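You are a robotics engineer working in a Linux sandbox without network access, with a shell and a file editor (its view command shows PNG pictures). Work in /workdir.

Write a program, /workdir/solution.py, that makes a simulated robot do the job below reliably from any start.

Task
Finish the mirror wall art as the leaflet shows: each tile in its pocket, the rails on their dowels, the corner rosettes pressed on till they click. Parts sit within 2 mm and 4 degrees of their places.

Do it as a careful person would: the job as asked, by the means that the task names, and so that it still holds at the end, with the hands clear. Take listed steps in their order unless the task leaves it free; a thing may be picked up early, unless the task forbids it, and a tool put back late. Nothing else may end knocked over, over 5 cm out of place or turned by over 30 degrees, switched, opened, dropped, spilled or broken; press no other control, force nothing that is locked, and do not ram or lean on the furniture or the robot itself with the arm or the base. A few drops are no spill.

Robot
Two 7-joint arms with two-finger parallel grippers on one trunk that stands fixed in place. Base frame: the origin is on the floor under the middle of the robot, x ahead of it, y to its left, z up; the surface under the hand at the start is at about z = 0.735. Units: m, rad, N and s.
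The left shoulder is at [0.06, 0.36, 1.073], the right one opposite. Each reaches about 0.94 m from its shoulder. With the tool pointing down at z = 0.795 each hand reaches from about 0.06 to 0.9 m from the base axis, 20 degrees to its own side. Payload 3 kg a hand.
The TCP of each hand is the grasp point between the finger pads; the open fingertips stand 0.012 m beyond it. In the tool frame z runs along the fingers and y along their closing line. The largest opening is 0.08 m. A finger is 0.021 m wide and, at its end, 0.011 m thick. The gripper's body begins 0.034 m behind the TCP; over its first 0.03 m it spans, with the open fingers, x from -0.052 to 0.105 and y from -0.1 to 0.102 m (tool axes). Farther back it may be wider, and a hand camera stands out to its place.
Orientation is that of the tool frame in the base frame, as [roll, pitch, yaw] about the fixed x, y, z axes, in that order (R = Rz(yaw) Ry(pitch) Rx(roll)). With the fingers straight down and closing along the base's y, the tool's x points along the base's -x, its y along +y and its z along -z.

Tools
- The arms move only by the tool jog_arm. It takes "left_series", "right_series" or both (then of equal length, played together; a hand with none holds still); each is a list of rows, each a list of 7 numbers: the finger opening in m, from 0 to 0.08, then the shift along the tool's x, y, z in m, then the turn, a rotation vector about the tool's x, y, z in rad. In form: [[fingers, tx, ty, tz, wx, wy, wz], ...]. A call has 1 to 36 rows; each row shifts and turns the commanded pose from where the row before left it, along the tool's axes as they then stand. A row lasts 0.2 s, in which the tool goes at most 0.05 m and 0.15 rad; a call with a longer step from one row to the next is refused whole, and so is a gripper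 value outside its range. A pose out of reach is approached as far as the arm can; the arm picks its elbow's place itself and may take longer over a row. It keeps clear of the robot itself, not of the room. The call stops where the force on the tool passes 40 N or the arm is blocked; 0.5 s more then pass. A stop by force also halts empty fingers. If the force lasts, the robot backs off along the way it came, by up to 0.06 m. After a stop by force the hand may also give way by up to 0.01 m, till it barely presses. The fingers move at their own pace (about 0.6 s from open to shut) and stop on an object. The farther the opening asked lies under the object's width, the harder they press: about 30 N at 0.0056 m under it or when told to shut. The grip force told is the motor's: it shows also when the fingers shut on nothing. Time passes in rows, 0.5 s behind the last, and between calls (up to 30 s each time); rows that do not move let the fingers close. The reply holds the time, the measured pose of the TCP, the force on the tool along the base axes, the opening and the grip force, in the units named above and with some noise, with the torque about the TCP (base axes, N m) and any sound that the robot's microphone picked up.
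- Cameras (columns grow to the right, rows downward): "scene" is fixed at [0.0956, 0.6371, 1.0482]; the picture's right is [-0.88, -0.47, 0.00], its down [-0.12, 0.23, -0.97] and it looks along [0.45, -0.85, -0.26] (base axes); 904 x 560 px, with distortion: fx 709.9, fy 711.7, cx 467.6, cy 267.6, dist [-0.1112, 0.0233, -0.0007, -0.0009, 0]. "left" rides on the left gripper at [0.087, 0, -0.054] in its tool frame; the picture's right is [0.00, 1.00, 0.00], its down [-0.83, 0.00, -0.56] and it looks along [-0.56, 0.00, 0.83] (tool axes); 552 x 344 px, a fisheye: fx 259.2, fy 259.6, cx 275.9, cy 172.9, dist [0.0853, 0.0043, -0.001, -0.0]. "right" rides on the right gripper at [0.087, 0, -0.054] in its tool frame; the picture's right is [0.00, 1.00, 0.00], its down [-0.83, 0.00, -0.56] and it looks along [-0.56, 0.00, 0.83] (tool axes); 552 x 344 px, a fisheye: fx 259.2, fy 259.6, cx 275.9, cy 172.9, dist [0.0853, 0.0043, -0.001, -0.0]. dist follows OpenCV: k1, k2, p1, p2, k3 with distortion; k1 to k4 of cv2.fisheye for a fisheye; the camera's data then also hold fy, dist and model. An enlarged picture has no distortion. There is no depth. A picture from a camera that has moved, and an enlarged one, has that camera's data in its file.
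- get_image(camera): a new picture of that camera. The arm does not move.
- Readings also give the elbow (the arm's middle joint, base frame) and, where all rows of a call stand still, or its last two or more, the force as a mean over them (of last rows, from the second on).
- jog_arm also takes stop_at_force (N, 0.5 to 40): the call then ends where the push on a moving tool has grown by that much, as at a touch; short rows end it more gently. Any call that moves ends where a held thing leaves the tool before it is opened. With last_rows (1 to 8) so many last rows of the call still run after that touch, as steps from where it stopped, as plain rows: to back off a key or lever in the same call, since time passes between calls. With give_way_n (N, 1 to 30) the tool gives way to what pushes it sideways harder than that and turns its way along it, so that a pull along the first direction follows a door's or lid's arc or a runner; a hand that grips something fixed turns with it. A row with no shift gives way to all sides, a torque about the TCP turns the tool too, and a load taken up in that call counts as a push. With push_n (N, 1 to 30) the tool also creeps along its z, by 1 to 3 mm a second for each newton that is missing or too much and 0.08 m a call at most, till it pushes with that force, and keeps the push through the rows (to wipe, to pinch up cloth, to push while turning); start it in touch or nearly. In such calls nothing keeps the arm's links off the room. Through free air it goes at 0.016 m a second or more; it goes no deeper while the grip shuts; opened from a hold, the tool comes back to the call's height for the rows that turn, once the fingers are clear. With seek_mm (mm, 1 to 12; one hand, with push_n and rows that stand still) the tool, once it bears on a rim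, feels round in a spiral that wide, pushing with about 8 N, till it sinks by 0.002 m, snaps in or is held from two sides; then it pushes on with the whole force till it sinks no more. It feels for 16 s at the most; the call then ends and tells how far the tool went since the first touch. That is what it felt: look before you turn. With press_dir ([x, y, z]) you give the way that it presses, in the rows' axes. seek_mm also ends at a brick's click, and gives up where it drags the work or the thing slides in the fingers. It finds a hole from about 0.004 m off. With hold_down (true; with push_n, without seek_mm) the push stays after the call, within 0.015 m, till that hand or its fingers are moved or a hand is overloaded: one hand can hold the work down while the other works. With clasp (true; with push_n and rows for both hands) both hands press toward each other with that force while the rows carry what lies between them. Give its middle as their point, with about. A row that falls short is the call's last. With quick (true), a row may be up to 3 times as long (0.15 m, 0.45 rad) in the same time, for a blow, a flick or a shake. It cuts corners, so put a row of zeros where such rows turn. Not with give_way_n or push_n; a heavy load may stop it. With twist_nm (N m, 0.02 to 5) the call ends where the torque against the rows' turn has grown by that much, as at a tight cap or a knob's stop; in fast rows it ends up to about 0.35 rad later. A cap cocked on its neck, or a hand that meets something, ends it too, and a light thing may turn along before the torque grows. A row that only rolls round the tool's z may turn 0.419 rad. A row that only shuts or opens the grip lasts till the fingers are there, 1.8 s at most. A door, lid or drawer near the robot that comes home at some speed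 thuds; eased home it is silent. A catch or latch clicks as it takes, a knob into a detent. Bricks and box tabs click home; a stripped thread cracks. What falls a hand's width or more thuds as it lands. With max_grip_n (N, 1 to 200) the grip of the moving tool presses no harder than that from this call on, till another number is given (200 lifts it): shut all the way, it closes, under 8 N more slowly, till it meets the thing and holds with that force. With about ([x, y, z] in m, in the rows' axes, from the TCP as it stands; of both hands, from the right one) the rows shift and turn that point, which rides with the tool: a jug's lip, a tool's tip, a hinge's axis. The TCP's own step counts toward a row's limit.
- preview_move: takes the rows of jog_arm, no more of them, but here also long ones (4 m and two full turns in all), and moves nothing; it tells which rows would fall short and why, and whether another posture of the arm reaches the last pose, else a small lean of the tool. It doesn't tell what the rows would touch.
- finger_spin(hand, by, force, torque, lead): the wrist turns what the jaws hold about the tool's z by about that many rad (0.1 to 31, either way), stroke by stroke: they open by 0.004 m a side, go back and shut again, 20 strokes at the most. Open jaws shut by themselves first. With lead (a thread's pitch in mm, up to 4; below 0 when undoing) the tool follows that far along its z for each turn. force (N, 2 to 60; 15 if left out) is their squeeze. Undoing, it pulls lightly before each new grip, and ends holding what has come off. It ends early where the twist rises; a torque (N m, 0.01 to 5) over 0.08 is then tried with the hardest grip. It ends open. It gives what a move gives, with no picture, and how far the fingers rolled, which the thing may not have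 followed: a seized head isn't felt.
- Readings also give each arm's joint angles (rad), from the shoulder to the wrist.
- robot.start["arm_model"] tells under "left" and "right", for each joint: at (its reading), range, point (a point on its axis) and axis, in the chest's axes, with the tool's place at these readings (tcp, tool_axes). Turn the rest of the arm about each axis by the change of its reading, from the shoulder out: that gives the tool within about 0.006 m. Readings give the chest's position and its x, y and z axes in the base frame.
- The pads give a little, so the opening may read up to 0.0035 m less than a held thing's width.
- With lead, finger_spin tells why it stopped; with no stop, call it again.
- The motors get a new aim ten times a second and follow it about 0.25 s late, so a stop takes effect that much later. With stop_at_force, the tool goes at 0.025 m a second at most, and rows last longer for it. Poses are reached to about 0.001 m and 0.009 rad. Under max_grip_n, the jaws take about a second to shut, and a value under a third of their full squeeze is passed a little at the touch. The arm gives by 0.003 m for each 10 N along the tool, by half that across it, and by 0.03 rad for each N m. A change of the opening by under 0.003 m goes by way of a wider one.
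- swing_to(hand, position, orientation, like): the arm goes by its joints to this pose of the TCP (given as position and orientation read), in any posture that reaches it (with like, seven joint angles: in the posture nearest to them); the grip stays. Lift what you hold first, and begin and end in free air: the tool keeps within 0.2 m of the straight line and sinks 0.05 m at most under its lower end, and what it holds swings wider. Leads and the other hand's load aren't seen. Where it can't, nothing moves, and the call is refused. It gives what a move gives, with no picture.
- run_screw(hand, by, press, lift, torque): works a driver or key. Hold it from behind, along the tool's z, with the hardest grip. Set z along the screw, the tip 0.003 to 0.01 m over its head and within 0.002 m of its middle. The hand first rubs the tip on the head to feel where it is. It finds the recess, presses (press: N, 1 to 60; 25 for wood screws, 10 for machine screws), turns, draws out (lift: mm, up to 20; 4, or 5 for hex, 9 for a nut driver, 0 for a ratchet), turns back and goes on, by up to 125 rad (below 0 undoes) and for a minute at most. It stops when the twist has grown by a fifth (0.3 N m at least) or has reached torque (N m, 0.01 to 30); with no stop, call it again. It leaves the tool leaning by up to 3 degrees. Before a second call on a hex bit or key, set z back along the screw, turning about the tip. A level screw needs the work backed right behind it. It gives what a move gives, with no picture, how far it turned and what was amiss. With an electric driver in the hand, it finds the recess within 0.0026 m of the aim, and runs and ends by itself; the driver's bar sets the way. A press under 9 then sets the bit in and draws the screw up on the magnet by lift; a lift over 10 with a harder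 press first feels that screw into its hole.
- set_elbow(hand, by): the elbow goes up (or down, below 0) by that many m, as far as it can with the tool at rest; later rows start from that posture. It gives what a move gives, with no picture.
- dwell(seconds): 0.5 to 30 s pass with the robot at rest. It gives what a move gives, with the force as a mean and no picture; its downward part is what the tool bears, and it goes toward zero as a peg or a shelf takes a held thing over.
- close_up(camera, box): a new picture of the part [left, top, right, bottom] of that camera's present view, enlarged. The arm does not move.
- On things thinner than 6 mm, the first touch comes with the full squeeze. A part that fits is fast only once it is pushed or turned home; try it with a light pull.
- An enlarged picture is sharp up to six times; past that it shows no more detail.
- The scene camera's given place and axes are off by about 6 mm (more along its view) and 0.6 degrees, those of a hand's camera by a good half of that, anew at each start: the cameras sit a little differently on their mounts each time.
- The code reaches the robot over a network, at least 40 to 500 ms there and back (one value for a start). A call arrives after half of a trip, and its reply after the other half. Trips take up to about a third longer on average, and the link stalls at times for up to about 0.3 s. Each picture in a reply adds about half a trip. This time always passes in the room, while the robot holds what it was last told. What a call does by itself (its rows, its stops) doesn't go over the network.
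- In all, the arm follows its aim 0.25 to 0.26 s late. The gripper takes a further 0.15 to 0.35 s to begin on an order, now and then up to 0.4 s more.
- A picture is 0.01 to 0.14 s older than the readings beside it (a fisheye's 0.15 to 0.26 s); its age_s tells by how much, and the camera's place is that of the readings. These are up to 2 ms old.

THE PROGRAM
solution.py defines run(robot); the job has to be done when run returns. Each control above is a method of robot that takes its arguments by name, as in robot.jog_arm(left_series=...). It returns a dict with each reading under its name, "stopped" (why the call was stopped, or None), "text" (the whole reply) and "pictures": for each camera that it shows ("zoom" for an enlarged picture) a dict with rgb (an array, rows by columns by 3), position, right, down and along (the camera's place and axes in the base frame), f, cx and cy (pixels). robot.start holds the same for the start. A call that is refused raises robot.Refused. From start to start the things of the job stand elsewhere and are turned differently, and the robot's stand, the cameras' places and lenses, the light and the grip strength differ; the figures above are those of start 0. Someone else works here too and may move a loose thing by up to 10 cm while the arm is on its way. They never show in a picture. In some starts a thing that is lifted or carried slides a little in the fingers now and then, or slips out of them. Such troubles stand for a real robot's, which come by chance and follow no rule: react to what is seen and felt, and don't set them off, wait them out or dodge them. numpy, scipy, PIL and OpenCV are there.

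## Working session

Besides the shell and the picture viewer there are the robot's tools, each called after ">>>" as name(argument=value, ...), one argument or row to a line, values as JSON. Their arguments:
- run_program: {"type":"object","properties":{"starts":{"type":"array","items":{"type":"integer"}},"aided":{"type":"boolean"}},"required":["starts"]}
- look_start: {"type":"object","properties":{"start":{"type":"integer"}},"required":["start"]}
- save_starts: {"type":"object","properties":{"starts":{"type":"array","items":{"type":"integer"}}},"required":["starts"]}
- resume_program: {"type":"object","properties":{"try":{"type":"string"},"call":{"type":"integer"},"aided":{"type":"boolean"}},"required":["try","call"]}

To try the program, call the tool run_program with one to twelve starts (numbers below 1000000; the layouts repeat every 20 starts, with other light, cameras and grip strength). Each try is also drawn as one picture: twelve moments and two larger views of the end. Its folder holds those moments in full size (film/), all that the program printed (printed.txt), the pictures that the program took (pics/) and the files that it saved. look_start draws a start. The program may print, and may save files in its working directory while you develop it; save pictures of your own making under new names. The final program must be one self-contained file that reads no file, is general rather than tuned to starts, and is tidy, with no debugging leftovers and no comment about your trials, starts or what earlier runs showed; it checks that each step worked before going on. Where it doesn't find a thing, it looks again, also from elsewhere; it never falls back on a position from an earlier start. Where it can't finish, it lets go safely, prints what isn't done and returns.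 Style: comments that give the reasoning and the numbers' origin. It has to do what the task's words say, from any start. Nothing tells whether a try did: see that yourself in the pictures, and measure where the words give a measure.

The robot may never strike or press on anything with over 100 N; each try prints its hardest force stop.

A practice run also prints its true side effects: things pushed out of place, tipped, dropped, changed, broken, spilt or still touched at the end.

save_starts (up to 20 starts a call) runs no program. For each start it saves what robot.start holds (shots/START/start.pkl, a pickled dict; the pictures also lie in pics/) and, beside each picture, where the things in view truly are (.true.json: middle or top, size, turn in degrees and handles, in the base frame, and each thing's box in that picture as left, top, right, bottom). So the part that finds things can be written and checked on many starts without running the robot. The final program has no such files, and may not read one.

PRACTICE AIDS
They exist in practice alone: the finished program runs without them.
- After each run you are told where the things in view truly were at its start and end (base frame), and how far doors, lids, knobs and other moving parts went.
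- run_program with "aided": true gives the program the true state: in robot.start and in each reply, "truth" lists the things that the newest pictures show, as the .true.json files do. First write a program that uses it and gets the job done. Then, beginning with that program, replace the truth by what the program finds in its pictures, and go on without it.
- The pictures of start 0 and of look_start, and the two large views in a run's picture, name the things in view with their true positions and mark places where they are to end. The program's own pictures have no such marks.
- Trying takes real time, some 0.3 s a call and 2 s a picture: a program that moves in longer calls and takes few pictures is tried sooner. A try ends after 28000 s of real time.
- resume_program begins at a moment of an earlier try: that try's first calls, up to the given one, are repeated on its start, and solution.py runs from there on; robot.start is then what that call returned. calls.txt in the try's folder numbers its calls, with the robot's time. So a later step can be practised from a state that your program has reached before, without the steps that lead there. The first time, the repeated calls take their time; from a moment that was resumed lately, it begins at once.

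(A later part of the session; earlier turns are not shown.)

```bash
cd /workdir; cat src/c_vision.py src/d_survey.py
```

```text
# ---------------------------------------------------------------- pictures

# A hand camera's place and axes (right, down, along) in the tool's frame, as the robot gives them.
MOUNT = frame((0.0868, 0, -0.054), np.array([[0, 1, 0], [-0.8269, 0, -0.5624], [-0.5624, 0, 0.8269]]).T)
MOUNT[:3, :3] = turn(turn_of(MOUNT))


@functools.lru_cache
def finger_solids(opening, margin=0.0):
    """The two fingers in the tool's frame: 21 mm wide and 11 mm thick at the end. Pictures show them thicker above it."""
    pad, shank = [(12 * MM + margin, 11 * MM), (9 * MM, 15 * MM), (-4 * MM, 16.5 * MM)], [(-4 * MM, 18 * MM), (-34 * MM, 28 * MM)]
    return [Solid([(x * (10.5 * MM + margin), side * y, z) for x in (-1, 1) for z, thick in part
                   for y in (opening / 2 - margin, opening / 2 + thick + margin)])
            for part in (pad, shank) for side in (-1, 1)]


class View:
    """An enlarged picture (it has no distortion) with the pose of the tool that took it."""

    def __init__(self, picture, tool, mount, opening):
        self.rgb = np.asarray(picture["rgb"], np.float32)
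        # The root evens out the contrast between the black tiles and the glare of the mirrors.
        self.tone = cv2.GaussianBlur(16 * np.sqrt(self.rgb + 4), (0, 0), 0.7)
        self.logs = np.log(cv2.GaussianBlur(self.rgb, (0, 0), 1.0) + 6)
        self.heeded = np.ones(self.rgb.shape[:2], np.float32)     # 0 where a search is not to look
        self.f = picture["f"]
        self.centre = np.array([picture["cx"], picture["cy"]]) - 0.5
        self.tool, self.mount, self.opening = tool, mount, opening

    @property
    def camera(self):
        return self.tool @ self.mount

    def pixels(self, seen):
        """Pixels of points that are given in the camera's frame."""
        return self.centre + self.f * seen[..., :2] / np.maximum(seen[..., 2:], 0.01)

    def project(self, points):
        return self.pixels(carry(inverse(self.camera), points))

    def inside(self, pixels, border=0):
        return ((pixels >= border) & (pixels <= np.array(self.rgb.shape[1::-1]) - 1 - border)).all(-1)

    def on_level(self, pixels, z):
        """Where the rays through these pixels meet the height z."""
        rays = (np.asarray(pixels, float) - self.centre) / self.f
        rays = np.concatenate([rays, np.ones_like(rays[..., :1])], -1) @ self.camera[:3, :3].T
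        return self.camera[:3, 3] + rays * (z - self.camera[2, 3]) / np.minimum(rays[..., 2:], -1e-3)

    def fingers(self):
        return [solid.at(self.tool) for solid in finger_solids(self.opening, 1.5 * MM)]

    def open_edges(self, model, pose, covers=()):
        """The model's edges that are in the picture and neither behind itself nor behind the covers."""
        middles = carry(pose, model.edges.mean(1))
        ends = self.project(carry(pose, model.edges))
        seen = self.inside(ends, 4).all(1) & (np.linalg.norm(ends[:, 1] - ends[:, 0], axis=1) > 1.5)
        for solid in [solid.at(pose) for solid in model.solids] + list(covers):
            seen &= ~solid.hides(self.camera[:3, 3], middles)
        return model.edges[seen]

    def slopes(self, ends, reach):
        """How steeply the colour changes across short lines, every half pixel up to reach to either side."""
        along = ends[:, 1] - ends[:, 0]
        across = along[:, ::-1] * [-1, 1] / np.linalg.norm(along, axis=1)[:, None]
        offsets = np.arange(-2 * reach - 1, 2 * reach + 2) / 2
        spots = ends[:, None, 0] + along[:, None] * np.linspace(0.1, 0.9, 7)[:, None]
        spots = spots[:, :, None] + across[:, None, None] * offsets[:, None]
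        tones = sample(self.tone, spots.reshape(-1, len(offsets), 2)).reshape(len(ends), 7, -1, 3).mean(1)
        return np.linalg.norm(tones[:, 2:] - tones[:, :-2], axis=2), across


def sample(image, pixels, how=cv2.INTER_LINEAR):
    return cv2.remap(image, pixels.astype(np.float32), None, how, borderMode=cv2.BORDER_REPLICATE)


def strength(slope, faint):
    """Between 0 and 1, so that one glaring edge counts no more than one that is just clear."""
    return slope ** 2 / (slope ** 2 + faint ** 2)


def fit_pose(view, model, pose, spread, span=(), covers=None):
    """Corrects a thing's pose till its edges lie on those in the picture.

    spread tells how far off the pose may be, as shifts and turns along the thing's own axes.
    A grid search as wide as span comes first, because the two lines of a bevel would trap a plain
    descent. Returns the pose and the match: the share of the edges that the picture confirms.
    """
    edges = view.open_edges(model, pose, view.fingers() if covers is None else covers)
    if len(edges) < 8:
        return pose, 0.0
    start, numbers = inverse(view.camera) @ pose, np.zeros(6)

    def measure(edges, reach):
        """The picture's edges near each piece: their weight, their offset, and how the piece moves."""
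        ends, *moved = [view.pixels(carry(start @ nudge(numbers + step), edges))
                        for step in 1e-5 * np.eye(7, 6, -1)]
        slope, across = view.slopes(ends, reach)
        left, middle, right = slope[:, :-2], slope[:, 1:-1], slope[:, 2:]
        bend = np.minimum(left - 2 * middle + right, -1e-6)
        where = (np.arange(1, 4 * reach) - 2 * reach + np.clip((left - right) / (2 * bend), -0.5, 0.5)) / 2
        # A weak ripple beside a strong edge is only that edge's fringe.
        fringe = np.sqrt(middle / (ndimage.maximum_filter1d(middle, 9, axis=1) + 1e-6))
        peaks = np.where((middle >= left) & (middle > right), strength(middle, model.faint) * fringe, 0)
        return peaks, where, np.einsum("kec,ec->ek", (np.array(moved) - ends).mean(2) / 1e-5, across)

    def nearest(peaks, where, expected, width):
        votes = peaks * np.exp(-0.5 * ((where - expected[:, None]) / width) ** 2)
        best = np.arange(len(votes)), votes.argmax(1)
        return where[best], votes[best]

    searched, few = np.flatnonzero(span), edges[::1 + len(edges) // 200]
    span = np.array(span, float)[searched]
    while len(searched):
        pixels = np.abs(measure(few, 1)[2][:, searched]) * span
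        reach, typical = int(min(pixels.sum(1).max(), 150)) + 4, np.percentile(pixels, 80, axis=0) + 1e-6
        step = 1.2
        while np.prod(2 * np.ceil(typical / step) + 1) > 20000:
            step *= 1.2
        counts = np.ceil(typical / step).astype(int)
        grid = np.stack(np.meshgrid(*[np.linspace(-1, 1, 2 * n + 1) for n in counts]), -1).reshape(-1, len(span)) * span
        peaks, _, gain = measure(few, reach)
        wide = ndimage.gaussian_filter1d(ndimage.maximum_filter1d(peaks, 2 * int(step) + 1, axis=1), step, axis=1)
        columns = np.rint(2 * gain[:, searched] @ grid.T).astype(int) + 2 * reach - 1
        scores = np.take_along_axis(wide, columns.clip(0, wide.shape[1] - 1), 1).mean(0)
        # Along edges whose ends are out of sight all places score alike; there the nearest wins.
        numbers[searched] += grid[(scores - 0.02 * np.linalg.norm(grid / span, axis=1)).argmax()]
        if step < 1.8:
            break
        span *= 2.0 / counts.clip(4)
    stiffness = np.maximum(spread, 1e-6) ** -2.0
    for widths in ((2.5, 2.0, 1.5), (1.2, 1.0, 1.0, 1.0)):
        peaks, where, gain = measure(edges, 8)
        change = np.zeros(6)
        for width in widths:
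            offset, weight = nearest(peaks, where, gain @ change, width)
            change = np.linalg.solve(gain.T @ (gain * weight[:, None]) + np.diag(stiffness),
                                     gain.T @ (offset * weight) - numbers * stiffness)
        numbers += change
    return pose @ nudge(numbers), float(nearest(peaks, where, gain @ change, 1.2)[1].mean())


def sliding(shift, yaw, lift=0.0, tilt=0.0):
    """The six numbers of spread or span for a thing that stands upright."""
    return np.array([shift, shift, lift, tilt, tilt, yaw])


def let_down(shape, pose, props):
    """The pose in which a part comes to rest on the props, if it is let down here and may tilt along its length."""
    place, pitches = flat(*pose[:2, 3], yaw_of(pose), 0), np.linspace(-0.3, 0.3, 61)
    foot = np.outer(np.linspace(-0.8, 0.8, 41), (shape.radius, 0, 0))
    tops = [np.where(prop.heights(carry(place, foot) + UP * prop.corners[:, 2].mean()).max(1) < 4 * MM, prop.box[1][2], TABLE)
            for prop in props]
    heights = (np.max(tops, 0) + np.outer(pitches, foot[:, 0])).max(1)
    best = (heights + MM * np.abs(pitches)).argmin()
    return place @ nudge((0, 0, heights[best], 0, pitches[best], 0))


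def fit_aloft(view, shape, pose, props):
    """The pose and match of a part that rests on the props somewhere along the line of sight."""
    ray, swing = view.camera[:3, 3] - pose[:3, 3], (0.06 if shape.kind == "rail" else 0.3) * bool(shape.period)
    fits = []
    for z in (9 * MM, 21 * MM, 31 * MM):           # the heights of the panel's ledge, of its face and of the parts on it
        fit = shifted(pose, ray / ray[2] * (TABLE + z - pose[2, 3]))
        for span in (8 * MM, 3 * MM):
            fit, match = fit_pose(view, shape, let_down(shape, fit, props), sliding(4 * MM, swing, 1 * MM, 0.02), sliding(span, swing))
        fits.append((fit, match))
    return max(fits, key=lambda fit: fit[1])


def calibrate(sightings, panel, known):
    """The camera's true mount and the panel's pose, from the panel's poses as single views have them.

    A known panel stays where it is. Also returns the error that is left, in pixels.
    """
    marks = PANEL.edges[::12, 0]

    def unpack(numbers):
        return MOUNT @ nudge(numbers[:6]), panel @ flat(*numbers[6:] * (not known), z=0)

    def errors(numbers):
        true_mount, true_panel = unpack(numbers)
        wrong = [numbers / np.repeat([4 * MM, 0.01, 1.0], 3)]      # how far off each may be
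        for view, pose in sightings:
            seen = view.project(carry(pose, marks))
            predicted = view.pixels(carry(inverse(view.tool @ true_mount) @ true_panel, marks))
            wrong.append((predicted - seen)[view.inside(seen)].ravel())
        return np.concatenate(wrong)

    result = least_squares(errors, np.zeros(9), x_scale=MM)
    return *unpack(result.x), float(np.sqrt(np.mean(result.fun[9:] ** 2)))


def search(view, shapes, spot, radius, yaw, swing, props):
    """Tries each shape at each place and turn near a spot; returns (match, shape, pose), the best first.

    The picture is laid flat at the height of the shapes' shoulder, where a part's outline is the same
    wherever it stands. Each cell of that map tells how strong an edge it holds in each of 12 directions.
    The part lies on the table, or else on the props.
    """
    floor = TABLE + bool(props) * 25 * MM          # between the panel's face and the tiles' tops
    cell, fine, level = (1 if radius < 0.1 else 2) * MM, 3, floor + 0.85 * shapes[0].height
    steps = int(radius / cell)
    half = steps + int((max(shape.radius for shape in shapes) + 2 * shapes[0].height) / cell)
    axis = (np.arange(fine * (2 * half + 1)) - fine * half - fine // 2) * cell / fine
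    x, y = np.meshgrid(spot[0] + axis, spot[1] + axis)
    pixels = view.project(np.stack([x, y, np.full_like(x, level)], -1))
    laid, eye = sample(view.tone, pixels, cv2.INTER_CUBIC), view.camera[:3, 3]
    pixel = np.linalg.norm(eye - [*spot[:2], level]) / view.f / (cell / fine)
    dx, dy = (cv2.Sobel(laid, cv2.CV_32F, *order, scale=max(pixel, 0.7) / 8) for order in ((1, 0), (0, 1)))
    cos2, sin2 = (cv2.GaussianBlur(part.sum(2), (0, 0), 1.2) for part in (dx * dx - dy * dy, 2 * dx * dy))
    sharp, angle = strength(np.hypot(cos2, sin2) ** 0.5, 3.0) * sample(view.heeded, pixels), np.arctan2(sin2, cos2) / 2
    maps = np.array([cv2.resize(sharp * np.exp(-16 * np.sin(angle - k * np.pi / 12) ** 2), (2 * half + 1,) * 2,
                                interpolation=cv2.INTER_AREA) for k in range(12)], np.float32)
    windows = np.lib.stride_tricks.sliding_window_view(maps, (2 * steps + 1,) * 2, axis=(1, 2))
    found = []
    for shape in shapes:
        reach = min(swing, shape.period / 2)
        yaws = yaw + np.linspace(-reach, reach, 1 + int(2 * reach * shape.radius / (2 * cell)))
        axes, lever = turn(yaws[:, None] * UP), np.array([*spot[:2], floor]) - eye
        hidden = np.any([solid.hides(-lever @ axes, shape.edges.mean(1)) for solid in shape.solids], 0)
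        ends = np.einsum("yij,epj->yepi", axes, shape.edges) + lever
        ends = ends[..., :2] * (level - eye[2]) / ends[..., 2:] - lever[:2]
        along = ends[:, :, 1] - ends[:, :, 0]
        directions = np.rint(np.arctan2(along[..., 0], -along[..., 1]) * 12 / np.pi).astype(int) % 12
        cells = (np.rint(ends.mean(2) / cell).astype(int) + half - steps).clip(0, 2 * (half - steps))
        scores = np.array([windows[directions[k, seen], cells[k, seen, 1], cells[k, seen, 0]].mean(0)
                           for k, seen in enumerate(~hidden)])
        k, row, column = np.unravel_index(scores.argmax(), scores.shape)
        found.append((scores.max(), shape, flat(*(spot[:2] + (np.array([column, row]) - steps) * cell), yaws[k], floor)))
    refined = []
    for _, shape, pose in sorted(found, key=lambda item: -item[0])[:5]:
        swing = 2.5 * MM / shape.radius if shape.period else 0
        pose, match = (fit_aloft(view, shape, pose, props) if props else
                       fit_pose(view, shape, pose, sliding(3 * MM, 2 * swing, 0.3 * MM), sliding(2 * MM, swing)))
        refined.append((match, shape, pose))
    return sorted(refined, key=lambda item: -item[0])


# ---------------------------------------------------------------- the table and what is on it

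CELL = 1.5 * MM                                    # about one pixel of an overview
PLAN = np.stack(np.meshgrid(np.arange(0.1, 1.1, CELL), np.arange(-0.85, 0.55, CELL), [TABLE], indexing="ij"), -1)[:, :, 0]
LEAFLET = (0.42, 0.125, 0.29, 0.22)                # width, set-back and height of the top, depth of the foot
GOOD = 0.53                                        # a part's own shape matches by 0.6 to 0.95, foreign things by under 0.5
TALLEST = 40 * MM                                  # nothing loose on the table is higher than a rosette


def blue_level(views):
    """The ratio of blue to red that parts the blue table from the warm room, for this camera and light."""
    blue = np.concatenate([(view.logs[..., 2] - view.logs[..., 0]).ravel() for view in views]).clip(-0.35, 0.5)
    level = 0.0
    for _ in range(10):
        level = (blue[blue > level].mean() + blue[blue <= level].mean()) / 2
    return level


def bare_table(view, level, within=True):
    """Which pixels show the bare table. Black and silver are nearly neutral, so they are
    told by their difference from the table around them."""
    logs = view.logs
    bare = within & (logs[..., 2] - logs[..., 0] > level) & (view.rgb.min(2) < 240)       # glare has no colour
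    for _ in range(2):
        weight = bare.astype(np.float32)
        around = cv2.blur(logs * weight[..., None], (61, 61)) / (cv2.blur(weight, (61, 61))[..., None] + 1e-6)
        off = logs - around
        bare &= (off[..., 2] - off[..., 0] > -0.09) & (np.abs(off.mean(2)) < 0.4)
    return bare


def silhouette(view, points):
    """The pixels that the hull of these points covers."""
    mask = np.zeros(view.rgb.shape[:2], np.uint8)
    pixels = view.project(points).clip(-1e4, 1e4)
    return cv2.fillConvexPoly(mask, cv2.convexHull(np.rint(pixels).astype(np.int32)), 1) > 0


def covered_by(view, solids, border=0):
    """The pixels that show these solids or are within so many pixels of them."""
    mask = np.zeros(view.rgb.shape[:2], bool)
    for solid in solids:
        mask |= silhouette(view, solid.corners)
    return ndimage.binary_dilation(mask, iterations=border) if border else mask


def in_sight(view):
    """The pixels that the fingers leave free."""
    return ~covered_by(view, view.fingers())


def lay_flat(view, mask):
    """A mask of pixels as a mask on the plan of the table."""
    return cv2.remap(mask.astype(np.uint8), view.project(PLAN).astype(np.float32), None, cv2.INTER_NEAREST) > 0


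class Room:
    """The table's edges, the wall at its right end and the leaflets, from a set of overviews."""

    def __init__(self, views):
        self.level = blue_level(views)
        seen = np.any([lay_flat(view, in_sight(view)) for view in views], 0)
        bare = np.any([lay_flat(view, in_sight(view) & bare_table(view, self.level)) for view in views], 0)
        labels, _ = ndimage.label(cv2.morphologyEx(bare.astype(np.uint8), cv2.MORPH_OPEN, np.ones((3, 3))))
        sizes = np.bincount(labels[labels > 0])
        table = labels == sizes.argmax()
        # Parts hide the table's edges in places, so the outermost rows and columns count.
        self.front = np.percentile(PLAN[table.argmax(0)[table.any(0)], 0, 0], 30) - CELL / 2
        self.end = np.percentile(PLAN[0, table.argmax(1)[table.any(1)], 1], 25) - CELL / 2
        self.top = (PLAN[..., 0] > self.front) & (PLAN[..., 1] > self.end)
        self.bare, self.seen = bare & self.top, seen
        self.wall = block((-1, 2), (-2, self.end - 2 * MM), (0, 2))       # the table stands 2 mm off it
        self.slab = block((-1, 2), (-2, 2), (0, TABLE))
        # Where a thing may be stood: on the table, 25 mm from its edges and from all that is out of sight.
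        table = cv2.morphologyEx(table.astype(np.uint8), cv2.MORPH_CLOSE, np.ones((61, 61)))
        self.inland = cv2.erode(table, np.ones((33, 33))) > 0
        self.leaflets = []

    def panel_guess(self):
        """Where a covered patch of the panel's size has bare table all round it."""
        covered = cv2.resize(np.where(self.seen & self.top, 1.0 - 2 * self.bare, 0).astype(np.float32), None,
                             fx=0.5, fy=0.5, interpolation=cv2.INTER_AREA)
        axis = np.arange(-70, 71) * 2 * CELL
        spots = np.stack(np.meshgrid(axis, axis, [TABLE], indexing="ij"), -1)[:, :, 0]
        best = -np.inf, None
        for yaw in np.radians(np.arange(-180, 0, 3)):
            out = (np.abs(carry(inverse(flat(0, 0, yaw)), spots)[..., :2]) - np.array(BASE[:2]) * MM).max(-1)
            inner, rim = out < 0, (out > 3 * MM) & (out < 18 * MM)
            scores = cv2.filter2D(covered, -1, (inner / inner.sum() - rim / rim.sum()).astype(np.float32),
                                  borderType=cv2.BORDER_CONSTANT)
            row, column = np.unravel_index(scores.argmax(), scores.shape)
            if scores.max() > best[0]:
                best = scores.max(), flat(*PLAN[2 * row, 2 * column, :2] + CELL / 2, yaw)
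        return best[1]

    def find_leaflets(self, panel):
        """A leaflet's lower edge is a long straight line with bare table before it and none behind it."""
        depth = int(0.06 / CELL)
        covered = ~self.bare & self.seen & ~near_panel(panel, PLAN, 0.03)
        behind = ndimage.minimum_filter1d(covered | ~self.seen, depth, axis=0, origin=-(depth // 2))
        points = PLAN[1:][behind[1:] & covered[1:] & self.bare[:-1]]
        self.leaflets, (width, back, height, foot) = [], LEAFLET
        while len(points):
            votes = []
            for yaw in np.radians(np.arange(-25, 25, 0.25)):
                offsets = np.sort(points @ heading(yaw))
                counts = np.searchsorted(offsets, offsets + 3 * CELL) - np.arange(len(offsets))
                votes.append((counts.max(), yaw, offsets[counts.argmax()] + 1.5 * CELL))
            count, yaw, offset = max(votes)
            if count * CELL < 0.08:
                break
            edge = flat(*(offset * heading(yaw))[:2], yaw)
            local = carry(inverse(edge), points)
            on_line = np.flatnonzero(np.abs(local[:, 0]) < 3 * CELL)
            on_line = on_line[local[on_line, 1].argsort()]
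            run = max(np.split(on_line, np.flatnonzero(np.diff(local[on_line, 1]) > 0.05) + 1), key=len)
            ends = local[run[[0, -1]], 1]
            points = np.delete(points, run, 0)
            if len(run) * CELL < 0.08:
                continue
            # What is missing of its width lies at the end that is out of sight, or else at either.
            hidden = np.array([not self.has(self.seen, carry(edge, (0, end + side * 0.02, 0)))
                               for end, side in zip(ends, (-1, 1))])
            missing = max(0.0, width - (ends[1] - ends[0]))
            ends += np.array([-1, 1]) * (missing * hidden if hidden.any() else min(missing, 0.04))
            corners = [(x, y, z) for y in ends for x, z in ((-2 * MM, 0), (back, height), (foot, height), (foot, 0))]
            self.leaflets.append(Solid(carry(edge, corners)))

    def free_of(self, view, solids, border):
        """The pixels that lie within the table's edges and this many pixels off the leaflets and these solids."""
        spots = view.on_level(np.indices(view.rgb.shape[1::-1]).T, TABLE)
        within = (spots[..., 0] > self.front + 2 * MM) & (spots[..., 1] > self.end + 2 * MM)
        return within & ~covered_by(view, self.leaflets + solids, border)

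    @staticmethod
    def has(mask, points):
        """Looks points up in a mask on the plan."""
        cells = np.rint((np.asarray(points)[..., :2] - PLAN[0, 0, :2]) / CELL).astype(int)
        cells = cells.clip(0, np.array(mask.shape) - 1)
        return mask[cells[..., 0], cells[..., 1]]


def near_panel(panel, points, margin):
    return (np.abs(carry(inverse(panel), points)[..., :2]) < np.array(BASE[:2]) * MM + margin).all(-1)


class Thing:
    """Something loose. Its shape is a guess until a close look has settled it; None is no part of ours."""

    def __init__(self, guesses, solid=None):
        self.guesses, self.settled, self.looks, self.moves, self.doubt = guesses, False, 0, 0, 0.0
        self.match, self.shape, self.pose = guesses[0] if guesses else (0.0, None, None)
        self.solid = solid or self.shape.hull.at(self.pose)

    @property
    def spot(self):
        return self.solid.corners.mean(0)

    @property
    def is_rail(self):
        return self.shape is not None and self.shape.kind == "rail"

    @property
    def sort(self):
        """The shape that it has when it stands upright."""
        return self.shape and self.shape.upright

    @property
    def fallen(self):
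        return self.shape is not self.sort

    @property
    def aloft(self):
        """Whether it lies on something else than the table."""
        return self.pose[2, 3] > TABLE + 3 * MM

    def stands_at(self, pose):
        self.pose, self.solid, self.doubt = pose, self.shape.hull.at(pose), 0.0

    def moved_to(self, pose, doubt):
        """It is sure to be there within the doubt, maybe another way up, but needs a new look."""
        poses = {shape: pose @ self.shape.fall @ inverse(shape.fall) for shape in [self.sort, *self.sort.fallen]}
        self.shape, pose = max(poses.items(), key=lambda item: item[1][2, 2])
        self.stands_at(pose)
        self.settled, self.looks, self.doubt, self.match = False, 0, doubt, 1.0
        self.guesses, self.moves = [(1.0, self.shape, pose)], self.moves + 1


def colour_odds(view, shape, pose):
    """What the colour takes off a match. The mirror tops may show anything, so it counts only mildly."""
    logs, corners = view.logs, carry(pose, shape.corners)
    inner = silhouette(view, corners)
    around = silhouette(view, corners.mean(0) + 1.8 * (corners - corners.mean(0))) & ~inner
    if inner.sum() < 20 or around.sum() < 20 or np.median(view.rgb[inner, 1]) > 220:      # glare has no colour
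        return 0.0
    off = logs[inner] - np.median(logs[around], 0)
    gold = np.clip((-np.percentile(off[:, 2] - off[:, 0], 10) - 0.45) / 0.2, 0, 1)
    dark = np.clip((-np.percentile(off.mean(1), 35) - 0.1) / 0.4, 0, 1)
    return {"gold": 0.15 * (1 - gold), "black": 0.15 * gold + 0.08 * (1 - dark),
            "silver": 0.15 * gold + 0.08 * dark}[shape.colour]


def identify(view, shapes, spot, radius, yaw=0.0, swing=np.pi, props=()):
    """The likeliest shapes and poses of the thing near a spot, as (match, shape, pose)."""
    found = []
    for _, group in itertools.groupby(shapes, lambda shape: (shape.kind, shape.upright is shape)):
        for match, shape, pose in search(view, list(group), spot, radius, yaw, swing, props):
            # A short rail's edges fit a long rail as well, but a long one's fit a short rail only by two thirds.
            # So, too, the farther a part is turned over, the plainer it looks and the more things it fits.
            odds = 0.1 * (shape.upright.name == "long rail") - 0.1 * (1 - shape.fall[2, 2])
            found.append((match + odds - (0 if props else colour_odds(view, shape, pose)), shape, pose))
    return sorted(found, key=lambda item: -item[0])


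def find_aloft(view, room, panel, seats, things, sort, pose, radius, swing):
    """Guesses at a part of this sort that lies on the panel, or leans on it, near a pose.

    The search passes over what could be mistaken for it: the things that stand apart, the parts of
    its kind that are in their seats, and for a straight part the panel's own edges.
    """
    props = [solid.at(panel) for solid in panel_with(seats).solids]
    lines = [carry(seat.pose, seat.shape.edges) for seat in seats if seat.shape.kind == sort.kind]
    model = Model(np.vstack([PANEL.edges[:None if sort.period else 1], *lines]), panel_with(seats).solids)
    width = int(3 * MM * view.f / np.linalg.norm(view.camera[:3, 3] - panel[:3, 3])) + 1
    others = [thing.solid for thing in things if min(map(thing.solid.gap, props)) > 0.015 or thing.match > GOOD + 0.15]
    view.heeded[:] = room.free_of(view, view.fingers() + others, width)
    for line in view.project(carry(panel, view.open_edges(model, panel))):
        cv2.line(view.heeded, *np.rint(line).astype(int), 0, width)
    return [(match, shape, found) for match, shape, found
            in identify(view, [sort, *sort.fallen], pose[:3, 3], radius, yaw_of(pose), swing, props)
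            if match > GOOD and found[2, 3] > TABLE + 3 * MM]


def find_things(views, room, model, panel, shapes):
    """Explains every patch of the overviews that is not bare table, the best seen first."""
    patches = []
    for view in views:
        spots = view.on_level(np.indices(view.rgb.shape[1::-1]).T, TABLE)
        free = in_sight(view) & room.free_of(view, [solid.at(panel) for solid in model.solids], 3)
        mask = ndimage.binary_fill_holes(free & ~bare_table(view, room.level, free))
        mask = cv2.morphologyEx(mask.astype(np.uint8), cv2.MORPH_OPEN, np.ones((5, 5)))
        labels, count = ndimage.label(mask)
        cut = ndimage.binary_dilation(~in_sight(view), iterations=3, border_value=1)
        for label in range(1, count + 1):
            patch = labels == label
            slant = apart(spots[patch].mean(0), view.camera[:3, 3])
            patches.append((slant + (patch & cut).any(), view, patch, ~room.has(room.bare, spots)))
    things = []
    for _, view, patch, covered in sorted(patches, key=lambda item: item[0]):
        pixel = ((view.camera[2, 3] - TABLE) / view.f / MM) ** 2           # its area on the table, in square mm
        for _ in range(4):
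            for thing in things:
                if view.inside(view.project(thing.spot), -150):
                    outline = silhouette(view, thing.solid.corners)
                    patch = patch & (cv2.dilate(outline.astype(np.uint8), np.ones((9, 9))) == 0)
            labels, count = ndimage.label(cv2.morphologyEx(patch.astype(np.uint8), cv2.MORPH_OPEN, np.ones((7, 7))))
            if not count:
                break
            largest = labels == np.bincount(labels[labels > 0]).argmax()
            if largest.sum() * pixel < 250:        # under half the least tile
                break
            thing = explain(view, largest, shapes)
            if thing.match > GOOD or (largest & covered).sum() * pixel > 100:
                things.append(thing)
            else:                                  # the halo of a glare: other views show the bare table there
                patch = patch & ~largest
    return things


def explain(view, patch, shapes):
    """The thing that makes a patch of pixels, or the best part of it."""
    points = view.on_level(np.argwhere(patch)[:, ::-1], TABLE + 10 * MM)
    middle, (_, axes) = points.mean(0), np.linalg.eigh(np.cov(points[:, :2].T))
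    width, length = np.ptp(points[:, :2] @ axes, axis=0)
    rails = [shape for shape in shapes if shape.kind == "rail"]
    if length > 0.12 and rails:
        extra = max(0.0, width - 0.03)             # two rails may have run together
        guesses = identify(view, rails, middle, 12 * MM + extra / 2, np.arctan2(*axes[::-1, 1]), 0.06 + extra / length)
    else:
        radius = min(10 * MM + max(0.0, length - 0.07) / 2, 0.04)
        guesses = identify(view, [shape for shape in shapes if shape.kind != "rail"], middle, radius)

    def overlap(shape, pose):
        outline = silhouette(view, carry(pose, shape.corners))
        return (outline & patch).sum() / (outline | patch).sum()

    # The other kit's parts match some edges of ours, but not their whole outline.
    guesses = sorted([(match - 0.5 * max(0.0, 0.75 - overlap(shape, pose)), shape, pose)
                      for match, shape, pose in guesses], key=lambda item: -item[0])
    return Thing(guesses, None if guesses and guesses[0][0] > GOOD else column(points, TABLE, TABLE + TALLEST))
```

```bash
cd /workdir; cat src/e_arm.py
```

```text
# ---------------------------------------------------------------- the arms

OPEN, TIP = 0.08, 12 * MM                          # widest opening; fingertips beyond the TCP
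CRUISE = TABLE + 0.06                              # what is carried clears a rosette on the panel by 13 mm
DOWN = np.diag([-1.0, 1.0, -1.0])                  # fingers down, camera toward the robot
# The hand in the tool's frame, from the robot's description and the pictures of it.
HAND = [block((-0.028, 0.028), ys, (-0.105, -0.034)) for ys in ((-0.104, 0), (0, 0.104))] + [
    block((-0.052, 0), (-0.019, 0.019), (-0.08, -0.037)),                       # box opposite the camera
    Solid([(x, y, z) for y in (-0.016, 0.016)                                   # camera and its bracket
           for x, z in ((0.106, -0.066), (0.091, -0.046), (0.084, -0.081), (0.02, -0.055), (0.02, -0.105))]),
    block((-0.044, 0.044), (-0.09, 0.044), (-0.16, -0.105)),                    # flange
    column(ring(circle(0.07, 8), 0), -0.28, -0.16),                             # wrist
]


class Trouble(Exception):
    """A step did not go as planned, so the table has to be looked at anew."""


def hand_solids(tool, opening):
    return [solid.at(tool) for solid in HAND + finger_solids(opening)]


def hand_pose(position, yaw, lean=(0, 0, 0)):
    """The tool pointing down, turned by yaw, then leaned by a level rotation vector."""
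    return frame(position, turn(lean) @ turn(UP * yaw) @ DOWN)


def toward(bearing, angle):
    """The lean that points the fingers along a bearing."""
    return np.cross(heading(bearing), UP) * angle


def yaw_and_lean(pose):
    axis = np.cross(pose[:3, 2], UP)
    lean = axis / np.sinc(np.arccos(np.clip(-pose[2, 2], -1, 1)) / np.pi)
    return yaw_of(turn(-lean) @ pose[:3, :3] @ DOWN), lean


def camera_pose(target, distance, yaw, pitch):
    """The tool's pose at which its camera looks at a point from a distance; at pitch 0.6, straight down."""
    pose = hand_pose((0, 0, 0), yaw, toward(yaw + np.pi, pitch))
    return shifted(pose, target - carry(pose @ MOUNT, (0, 0, distance)))


def clearance(solids, obstacles, enough):
    """The least gap between two sets of solids, counted up to enough."""
    least, (lows, highs) = enough, np.array([other.box for other in obstacles]).swapaxes(0, 1)
    for solid in solids:
        for near in np.flatnonzero(np.maximum(lows - solid.box[1], solid.box[0] - highs).max(1) < least):
            least = min(least, solid.gap(obstacles[near]))
    return least


class Linkage:
    """An arm's joints by the robot's description, to foresee where the elbow goes. It takes many postures at once."""

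    def __init__(self, model, chest):
        self.points, self.axes, self.angles = np.add(model["point"], chest), np.array(model["axis"]), model["at"]
        self.lows, self.highs = np.transpose(model["range"])
        self.forward = np.sign((self.points[5] - self.points[3]) @ self.axes[4])       # the forearm's axis, toward the hand
        self.tool = frame(np.add(model["tcp"], chest), turn(turn_of(np.transpose(model["tool_axes"]))))

    def place(self, postures):
        """The tool's poses, and each joint's point and axis."""
        moves = np.tile(np.eye(4), (len(postures), 7, 1, 1))
        turns, shifts = moves[..., :3, :3], moves[..., :3, 3]
        turns[:] = turn(((postures - self.angles)[..., None] * self.axes).reshape(-1, 3)).reshape(turns.shape)
        shifts[:] = self.points - np.einsum("njab,jb->nja", turns, self.points)
        for joint in range(1, 7):
            moves[:, joint] = moves[:, joint - 1] @ moves[:, joint]
        points, axes = np.einsum("njab,sjb->snja", turns, [self.points, self.axes])
        return moves[:, -1] @ self.tool, points + shifts, axes

    @staticmethod
    def errors(tools, goals):
        turns = Rotation.from_matrix(goals[..., :3, :3] @ tools[:, :3, :3].swapaxes(1, 2))
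        return np.c_[goals[..., :3, 3] - tools[:, :3, 3], turns.as_rotvec()]

    def step(self, postures, goal):
        """The robot makes the least change of its joints; one that is at its limit leaves the work to the others."""
        tools, points, axes = self.place(postures)
        errors = self.errors(tools, goal)
        gains = np.concatenate([np.cross(axes, tools[:, None, :3, 3] - points), axes], -1)
        change, free = np.zeros(postures.shape), np.ones(postures.shape, bool)
        for _ in range(2):
            used, rest = gains * free[..., None], errors - np.einsum("njk,nj->nk", gains, change * ~free)
            solved = used @ np.linalg.solve(used.swapaxes(1, 2) @ used + 1e-4 * np.eye(6), rest[..., None])
            wanted = postures + change * ~free + solved[..., 0]
            change, free = wanted.clip(self.lows, self.highs) - postures, (self.lows < wanted) & (wanted < self.highs)
        return postures + change

    def play(self, postures, poses, obstacles):
        """Leads the arm along poses from each of the postures; returns the least room that each has to spare.

        The links count as balls of 0.055 m radius: two at the elbow, and four along the forearm, which
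        passes beside the wrist. They are to keep 0.01 m off things. A twisted upper arm and a joint near
        its limit count as little room, and a tool that falls short as none.
        """
        count, passed = len(postures), []
        for pose in poses:
            postures = self.step(self.step(postures, pose), pose)
            passed.append(postures)
        postures = np.concatenate(passed)
        tools, points, axes = self.place(postures)
        balls = np.array([points[:, 3] + side * axes[:, 3] for side in (-0.055, 0.055)] +
                         [points[:, 5] - back * self.forward * axes[:, 4] + side * axes[:, 5]
                          for back, side in ((0, 0), (0, 0.075), (0.1, 0.06), (0.24, 0))])
        gaps = np.min([solid.heights(balls).max(-1).min(0) for solid in obstacles], 0) - 0.065
        limits = np.minimum(postures - self.lows, self.highs - postures).min(1)
        misses = np.linalg.norm(self.errors(tools, np.repeat(poses, count, 0)) * np.repeat([1, 0.2], 3), axis=1)
        twists = np.maximum(0.015, 0.1 - 0.05 * np.abs(postures[:, 2]))
        return np.min([gaps, twists, 6 * MM + 0.15 * limits - 2 * misses], 0).reshape(-1, count).min(0)


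class Arm:
    """One arm: its newest readings, its moves, its camera, and the thing that it holds."""

    def __init__(self, robot, side):
        self.robot, self.side = robot, side
        self.linkage = Linkage(robot.start["arm_model"][side], robot.start["chest position"])
        self.shoulder = self.linkage.points[0]
        self.mirror = 1 if side == "right" else -1           # the left arm's angles are those of a mirror image
        # The last joint turns the tool about its z, which points down; this is its range as a yaw.
        self.yaws = np.sort(-self.mirror * np.array([self.linkage.lows[6], self.linkage.highs[6]]))
        self.mount, self.grip = MOUNT, OPEN
        self.load = self.held = None               # the thing in the hand, and its pose in the tool's frame
        self.span, self.clicked = 0.0, False       # the opening with that thing between the fingers
        self.dropped = set()                       # the sorts of part that have slipped out of this hand
        self.beyond = []                           # poses that it has fallen short of, whatever was foreseen
        self.read(robot.start)
        self.lens = robot.start["pictures"][side]

    def read(self, reply):
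        self.pose = frame(reply[self.side + "_position"],
                          Rotation.from_euler("xyz", reply[self.side + "_orientation"]).as_matrix())
        self.opening = reply[self.side + "_grip_width"]
        self.joints = np.array(reply[self.side + "_joint angles"])
        self.clicked |= "snap" in str(reply.get("heard"))

    @property
    def position(self):
        return self.pose[:3, 3]

    def bearing(self, point):
        return np.arctan2(*(point - self.shoulder)[1::-1])

    def wrist_yaw(self, pose):
        """The tool's yaw as the last joint has it, counted through that joint's range."""
        x, y, _ = (self.shoulder - pose[:3, 3]) @ pose[:3, :3]
        return wrap(np.arctan2(y, x) - self.yaws.mean()) + self.yaws.mean()

    def stretch(self, pose):
        """The distance from the shoulder to the point where the wrist's joints meet.

        By the arm's model that point is 0.207 m behind the TCP and 0.088 m to its side, toward the
        shoulder. The arm spans 0.213 m when folded and 0.719 m when stretched.
        """
        back = self.shoulder - carry(pose, (0, 0, -0.207))
        along = back @ pose[:3, 2]
        return np.hypot(along, np.sqrt(back @ back - along ** 2) - 0.088)

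    def strain(self, pose):
        """0 for a pose that is easily reached, 1 and more for one that is out of reach.

        The arm swings its elbow as it likes. That uses up to 0.5 rad of the last joint's range, and lets
        the hand come 0.04 m nearer than the folded arm spans. Near poses are hardest on the way down to them.
        """
        if any(np.linalg.norm((pose - missed)[:3, 3]) < 0.03 and np.linalg.norm(turn_of(inverse(missed) @ pose)) < 0.2
               for missed in self.beyond):
            return 1.0
        spare = np.abs(self.yaws - self.wrist_yaw(pose)).min()
        folded = self.stretch(shifted(pose, UP * max(0.0, CRUISE + 0.025 - pose[2, 3])))
        return max(0.0, (0.25 - folded) / 0.08, 1 - (0.707 - self.stretch(pose)) / 0.03, 1 - (spare - 0.1) / 0.6)

    def between(self, start, goal, step, swing):
        """Poses on the straight way to a goal, turning the way that the last joint allows."""
        (yaw, lean), (goal_yaw, goal_lean) = yaw_and_lean(start), yaw_and_lean(goal)
        by = wrap(goal_yaw - yaw)
        if abs(by) > 0.2:
            by += 2 * np.pi * np.round((self.wrist_yaw(goal) - self.wrist_yaw(start) - by) / (2 * np.pi))
        way = goal[:3, 3] - start[:3, 3]
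        count = int(max(np.linalg.norm(way) / step, (abs(by) + np.linalg.norm(goal_lean - lean)) / swing)) + 1
        return [hand_pose(start[:3, 3] + way * share, yaw + by * share, lean + (goal_lean - lean) * share)
                for share in np.arange(1, count + 1) / count]

    def along(self, way, step=0.03, swing=0.2):
        """Poses along a way, from its first one on."""
        return way[:1] + [pose for a, b in zip(way, way[1:]) for pose in self.between(a, b, step, swing)]

    def rows(self, goals, step=0.045, swing=0.14):
        """The rows that lead from the present pose through the goals."""
        poses = self.along([self.pose, *goals], step, swing)
        steps = [inverse(a) @ b for a, b in zip(poses, poses[1:])]
        return [[float(value) for value in (self.grip, *by[:3, 3], *turn_of(by))] for by in steps]

    def stage(self, like):
        """A pose in free air before the shoulder, with the wrist turned about as in another pose."""
        bearing = 0.25 * self.mirror
        yaw = np.clip(self.wrist_yaw(like), *(self.yaws + (0.9, -0.9)))
        return hand_pose(self.shoulder + 0.43 * heading(bearing) - 0.06 * UP, bearing + yaw)

    def postures(self, stage):
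        """Ways to hold the tool at a stage, the one with the elbow on top first, then with it ever farther aside."""
        twists = np.outer(sorted(np.linspace(-0.2, 0.2, 21), key=abs), (-1, 0, 1, 0, 0, 0, 0))
        postures = np.array([0.25, -0.3, 0, 2.5, 0, 0.9, -self.mirror * self.wrist_yaw(stage)])
        for _ in range(10):
            postures = self.linkage.step(postures + twists, stage)
        return self.linkage.step(self.linkage.step(postures, stage), stage)

    def can_follow(self, goals):
        """Asks the robot, which also knows where the arm would meet itself, and moves nothing for it."""
        finest = next(rows for scale in itertools.count(1) if len(rows := self.rows(goals, 0.045 * scale, 0.14 * scale)) <= 36)
        try:
            reply = self.robot.preview_move(**{self.side + "_series": finest})
        except self.robot.Refused:
            return False
        return not reply.get(self.side + " hand would fall short")

    def heed(self, reply, may_stop=False):
        """Takes in a move's reply; returns whether it was stopped. A stop that was not asked for is trouble."""
        self.read(reply)
        if self.load and self.opening < self.span - 4.5 * MM:      # the pads give 3.5 mm at most
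            sort, self.load = self.load.sort, None
            self.dropped.add(sort)
            raise Trouble(f"the {sort.name} has slipped out of the hand")
        if reply["stopped"] and not may_stop:
            raise Trouble(f"the {self.side} arm {reply['stopped']}")
        return bool(reply["stopped"])

    def jog(self, rows, **options):
        """Plays rows, 36 to a call; returns whether a touch has stopped them."""
        return any(self.heed(self.robot.jog_arm(**{self.side + "_series": rows[first:first + 36]}, **options),
                             "stop_at_force" in options) for first in range(0, len(rows), 36))

    def move(self, *goals, step=0.045, rest=2):
        """Goes through the goals. The arm runs 0.25 s late: a row of rest keeps it from cutting a corner."""
        self.jog(self.rows([goal for goal in goals for _ in range(2)] + [goals[-1]] * (rest - 1), step))

    def lower(self, depth, force, step=1 * MM):
        """Goes straight down, slowly; returns whether a touch ended it."""
        return self.jog(self.rows([shifted(self.pose, -UP * depth)], step), stop_at_force=force)

    def settle(self, goal):
        """The arm takes its aim in steps of 1 mm and 0.009 rad, so half a diagonal of that is the best to ask for."""
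        for _ in range(4):
            error = inverse(self.pose) @ goal
            if np.linalg.norm(error[:2, 3]) < 0.7 * MM and abs(error[2, 3]) < 0.8 * MM and abs(turn_of(error)[2]) < 0.006:
                return
            self.move(goal, rest=1)
        if np.linalg.norm(goal[:3, 3] - self.position) > 4 * MM:
            self.beyond.append(goal)
            raise Trouble(f"the {self.side} arm falls short")

    def raise_elbow(self):
        self.heed(self.robot.set_elbow(hand=self.side, by=0.2))

    def swing(self, stage, posture):
        angles = Rotation.from_matrix(stage[:3, :3]).as_euler("xyz")
        try:
            self.heed(self.robot.swing_to(hand=self.side, position=stage[:3, 3].tolist(), orientation=angles.tolist(),
                                          like=posture.tolist()))
        except self.robot.Refused as refusal:
            raise Trouble(f"the {self.side} arm can't change its posture ({refusal})") from None

    def fingers(self, opening):
        self.grip = float(np.clip(opening, 0, OPEN))
        self.jog(self.rows([self.pose] * 3))

    def look(self, points=None):
        """An enlarged picture that holds these points, or the widest that is of use."""
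        lens, box = self.lens, (126, 0, 426, 290)
        if points is not None:
            seen = carry(inverse(self.pose @ self.mount), points)
            out = np.hypot(seen[:, 0], seen[:, 1]) + 1e-9
            angle = np.arctan2(out, seen[:, 2])
            radius = angle * np.polyval([*lens["dist"][3::-1], 1], angle ** 2)
            pixels = (lens["cx"], lens["cy"]) + lens["f"] * seen[:, :2] * (radius / out)[:, None]
            size = np.array(lens["rgb"].shape[1::-1]) - 1
            box = (*(pixels.min(0) - 2).clip(0, size - 20), *(pixels.max(0) + 2).clip(20, size))
        picture = self.robot.close_up(camera=self.side, box=[int(edge) for edge in box])["pictures"]["zoom"]
        # A picture's own axes are steadier than a reading's, but its place may sit 2 mm off from the readings.
        axes = turn(turn_of(np.column_stack([picture[key] for key in ("right", "down", "along")])))
        return View(picture, frame(self.position, axes @ MOUNT[:3, :3].T), self.mount, self.opening)
```

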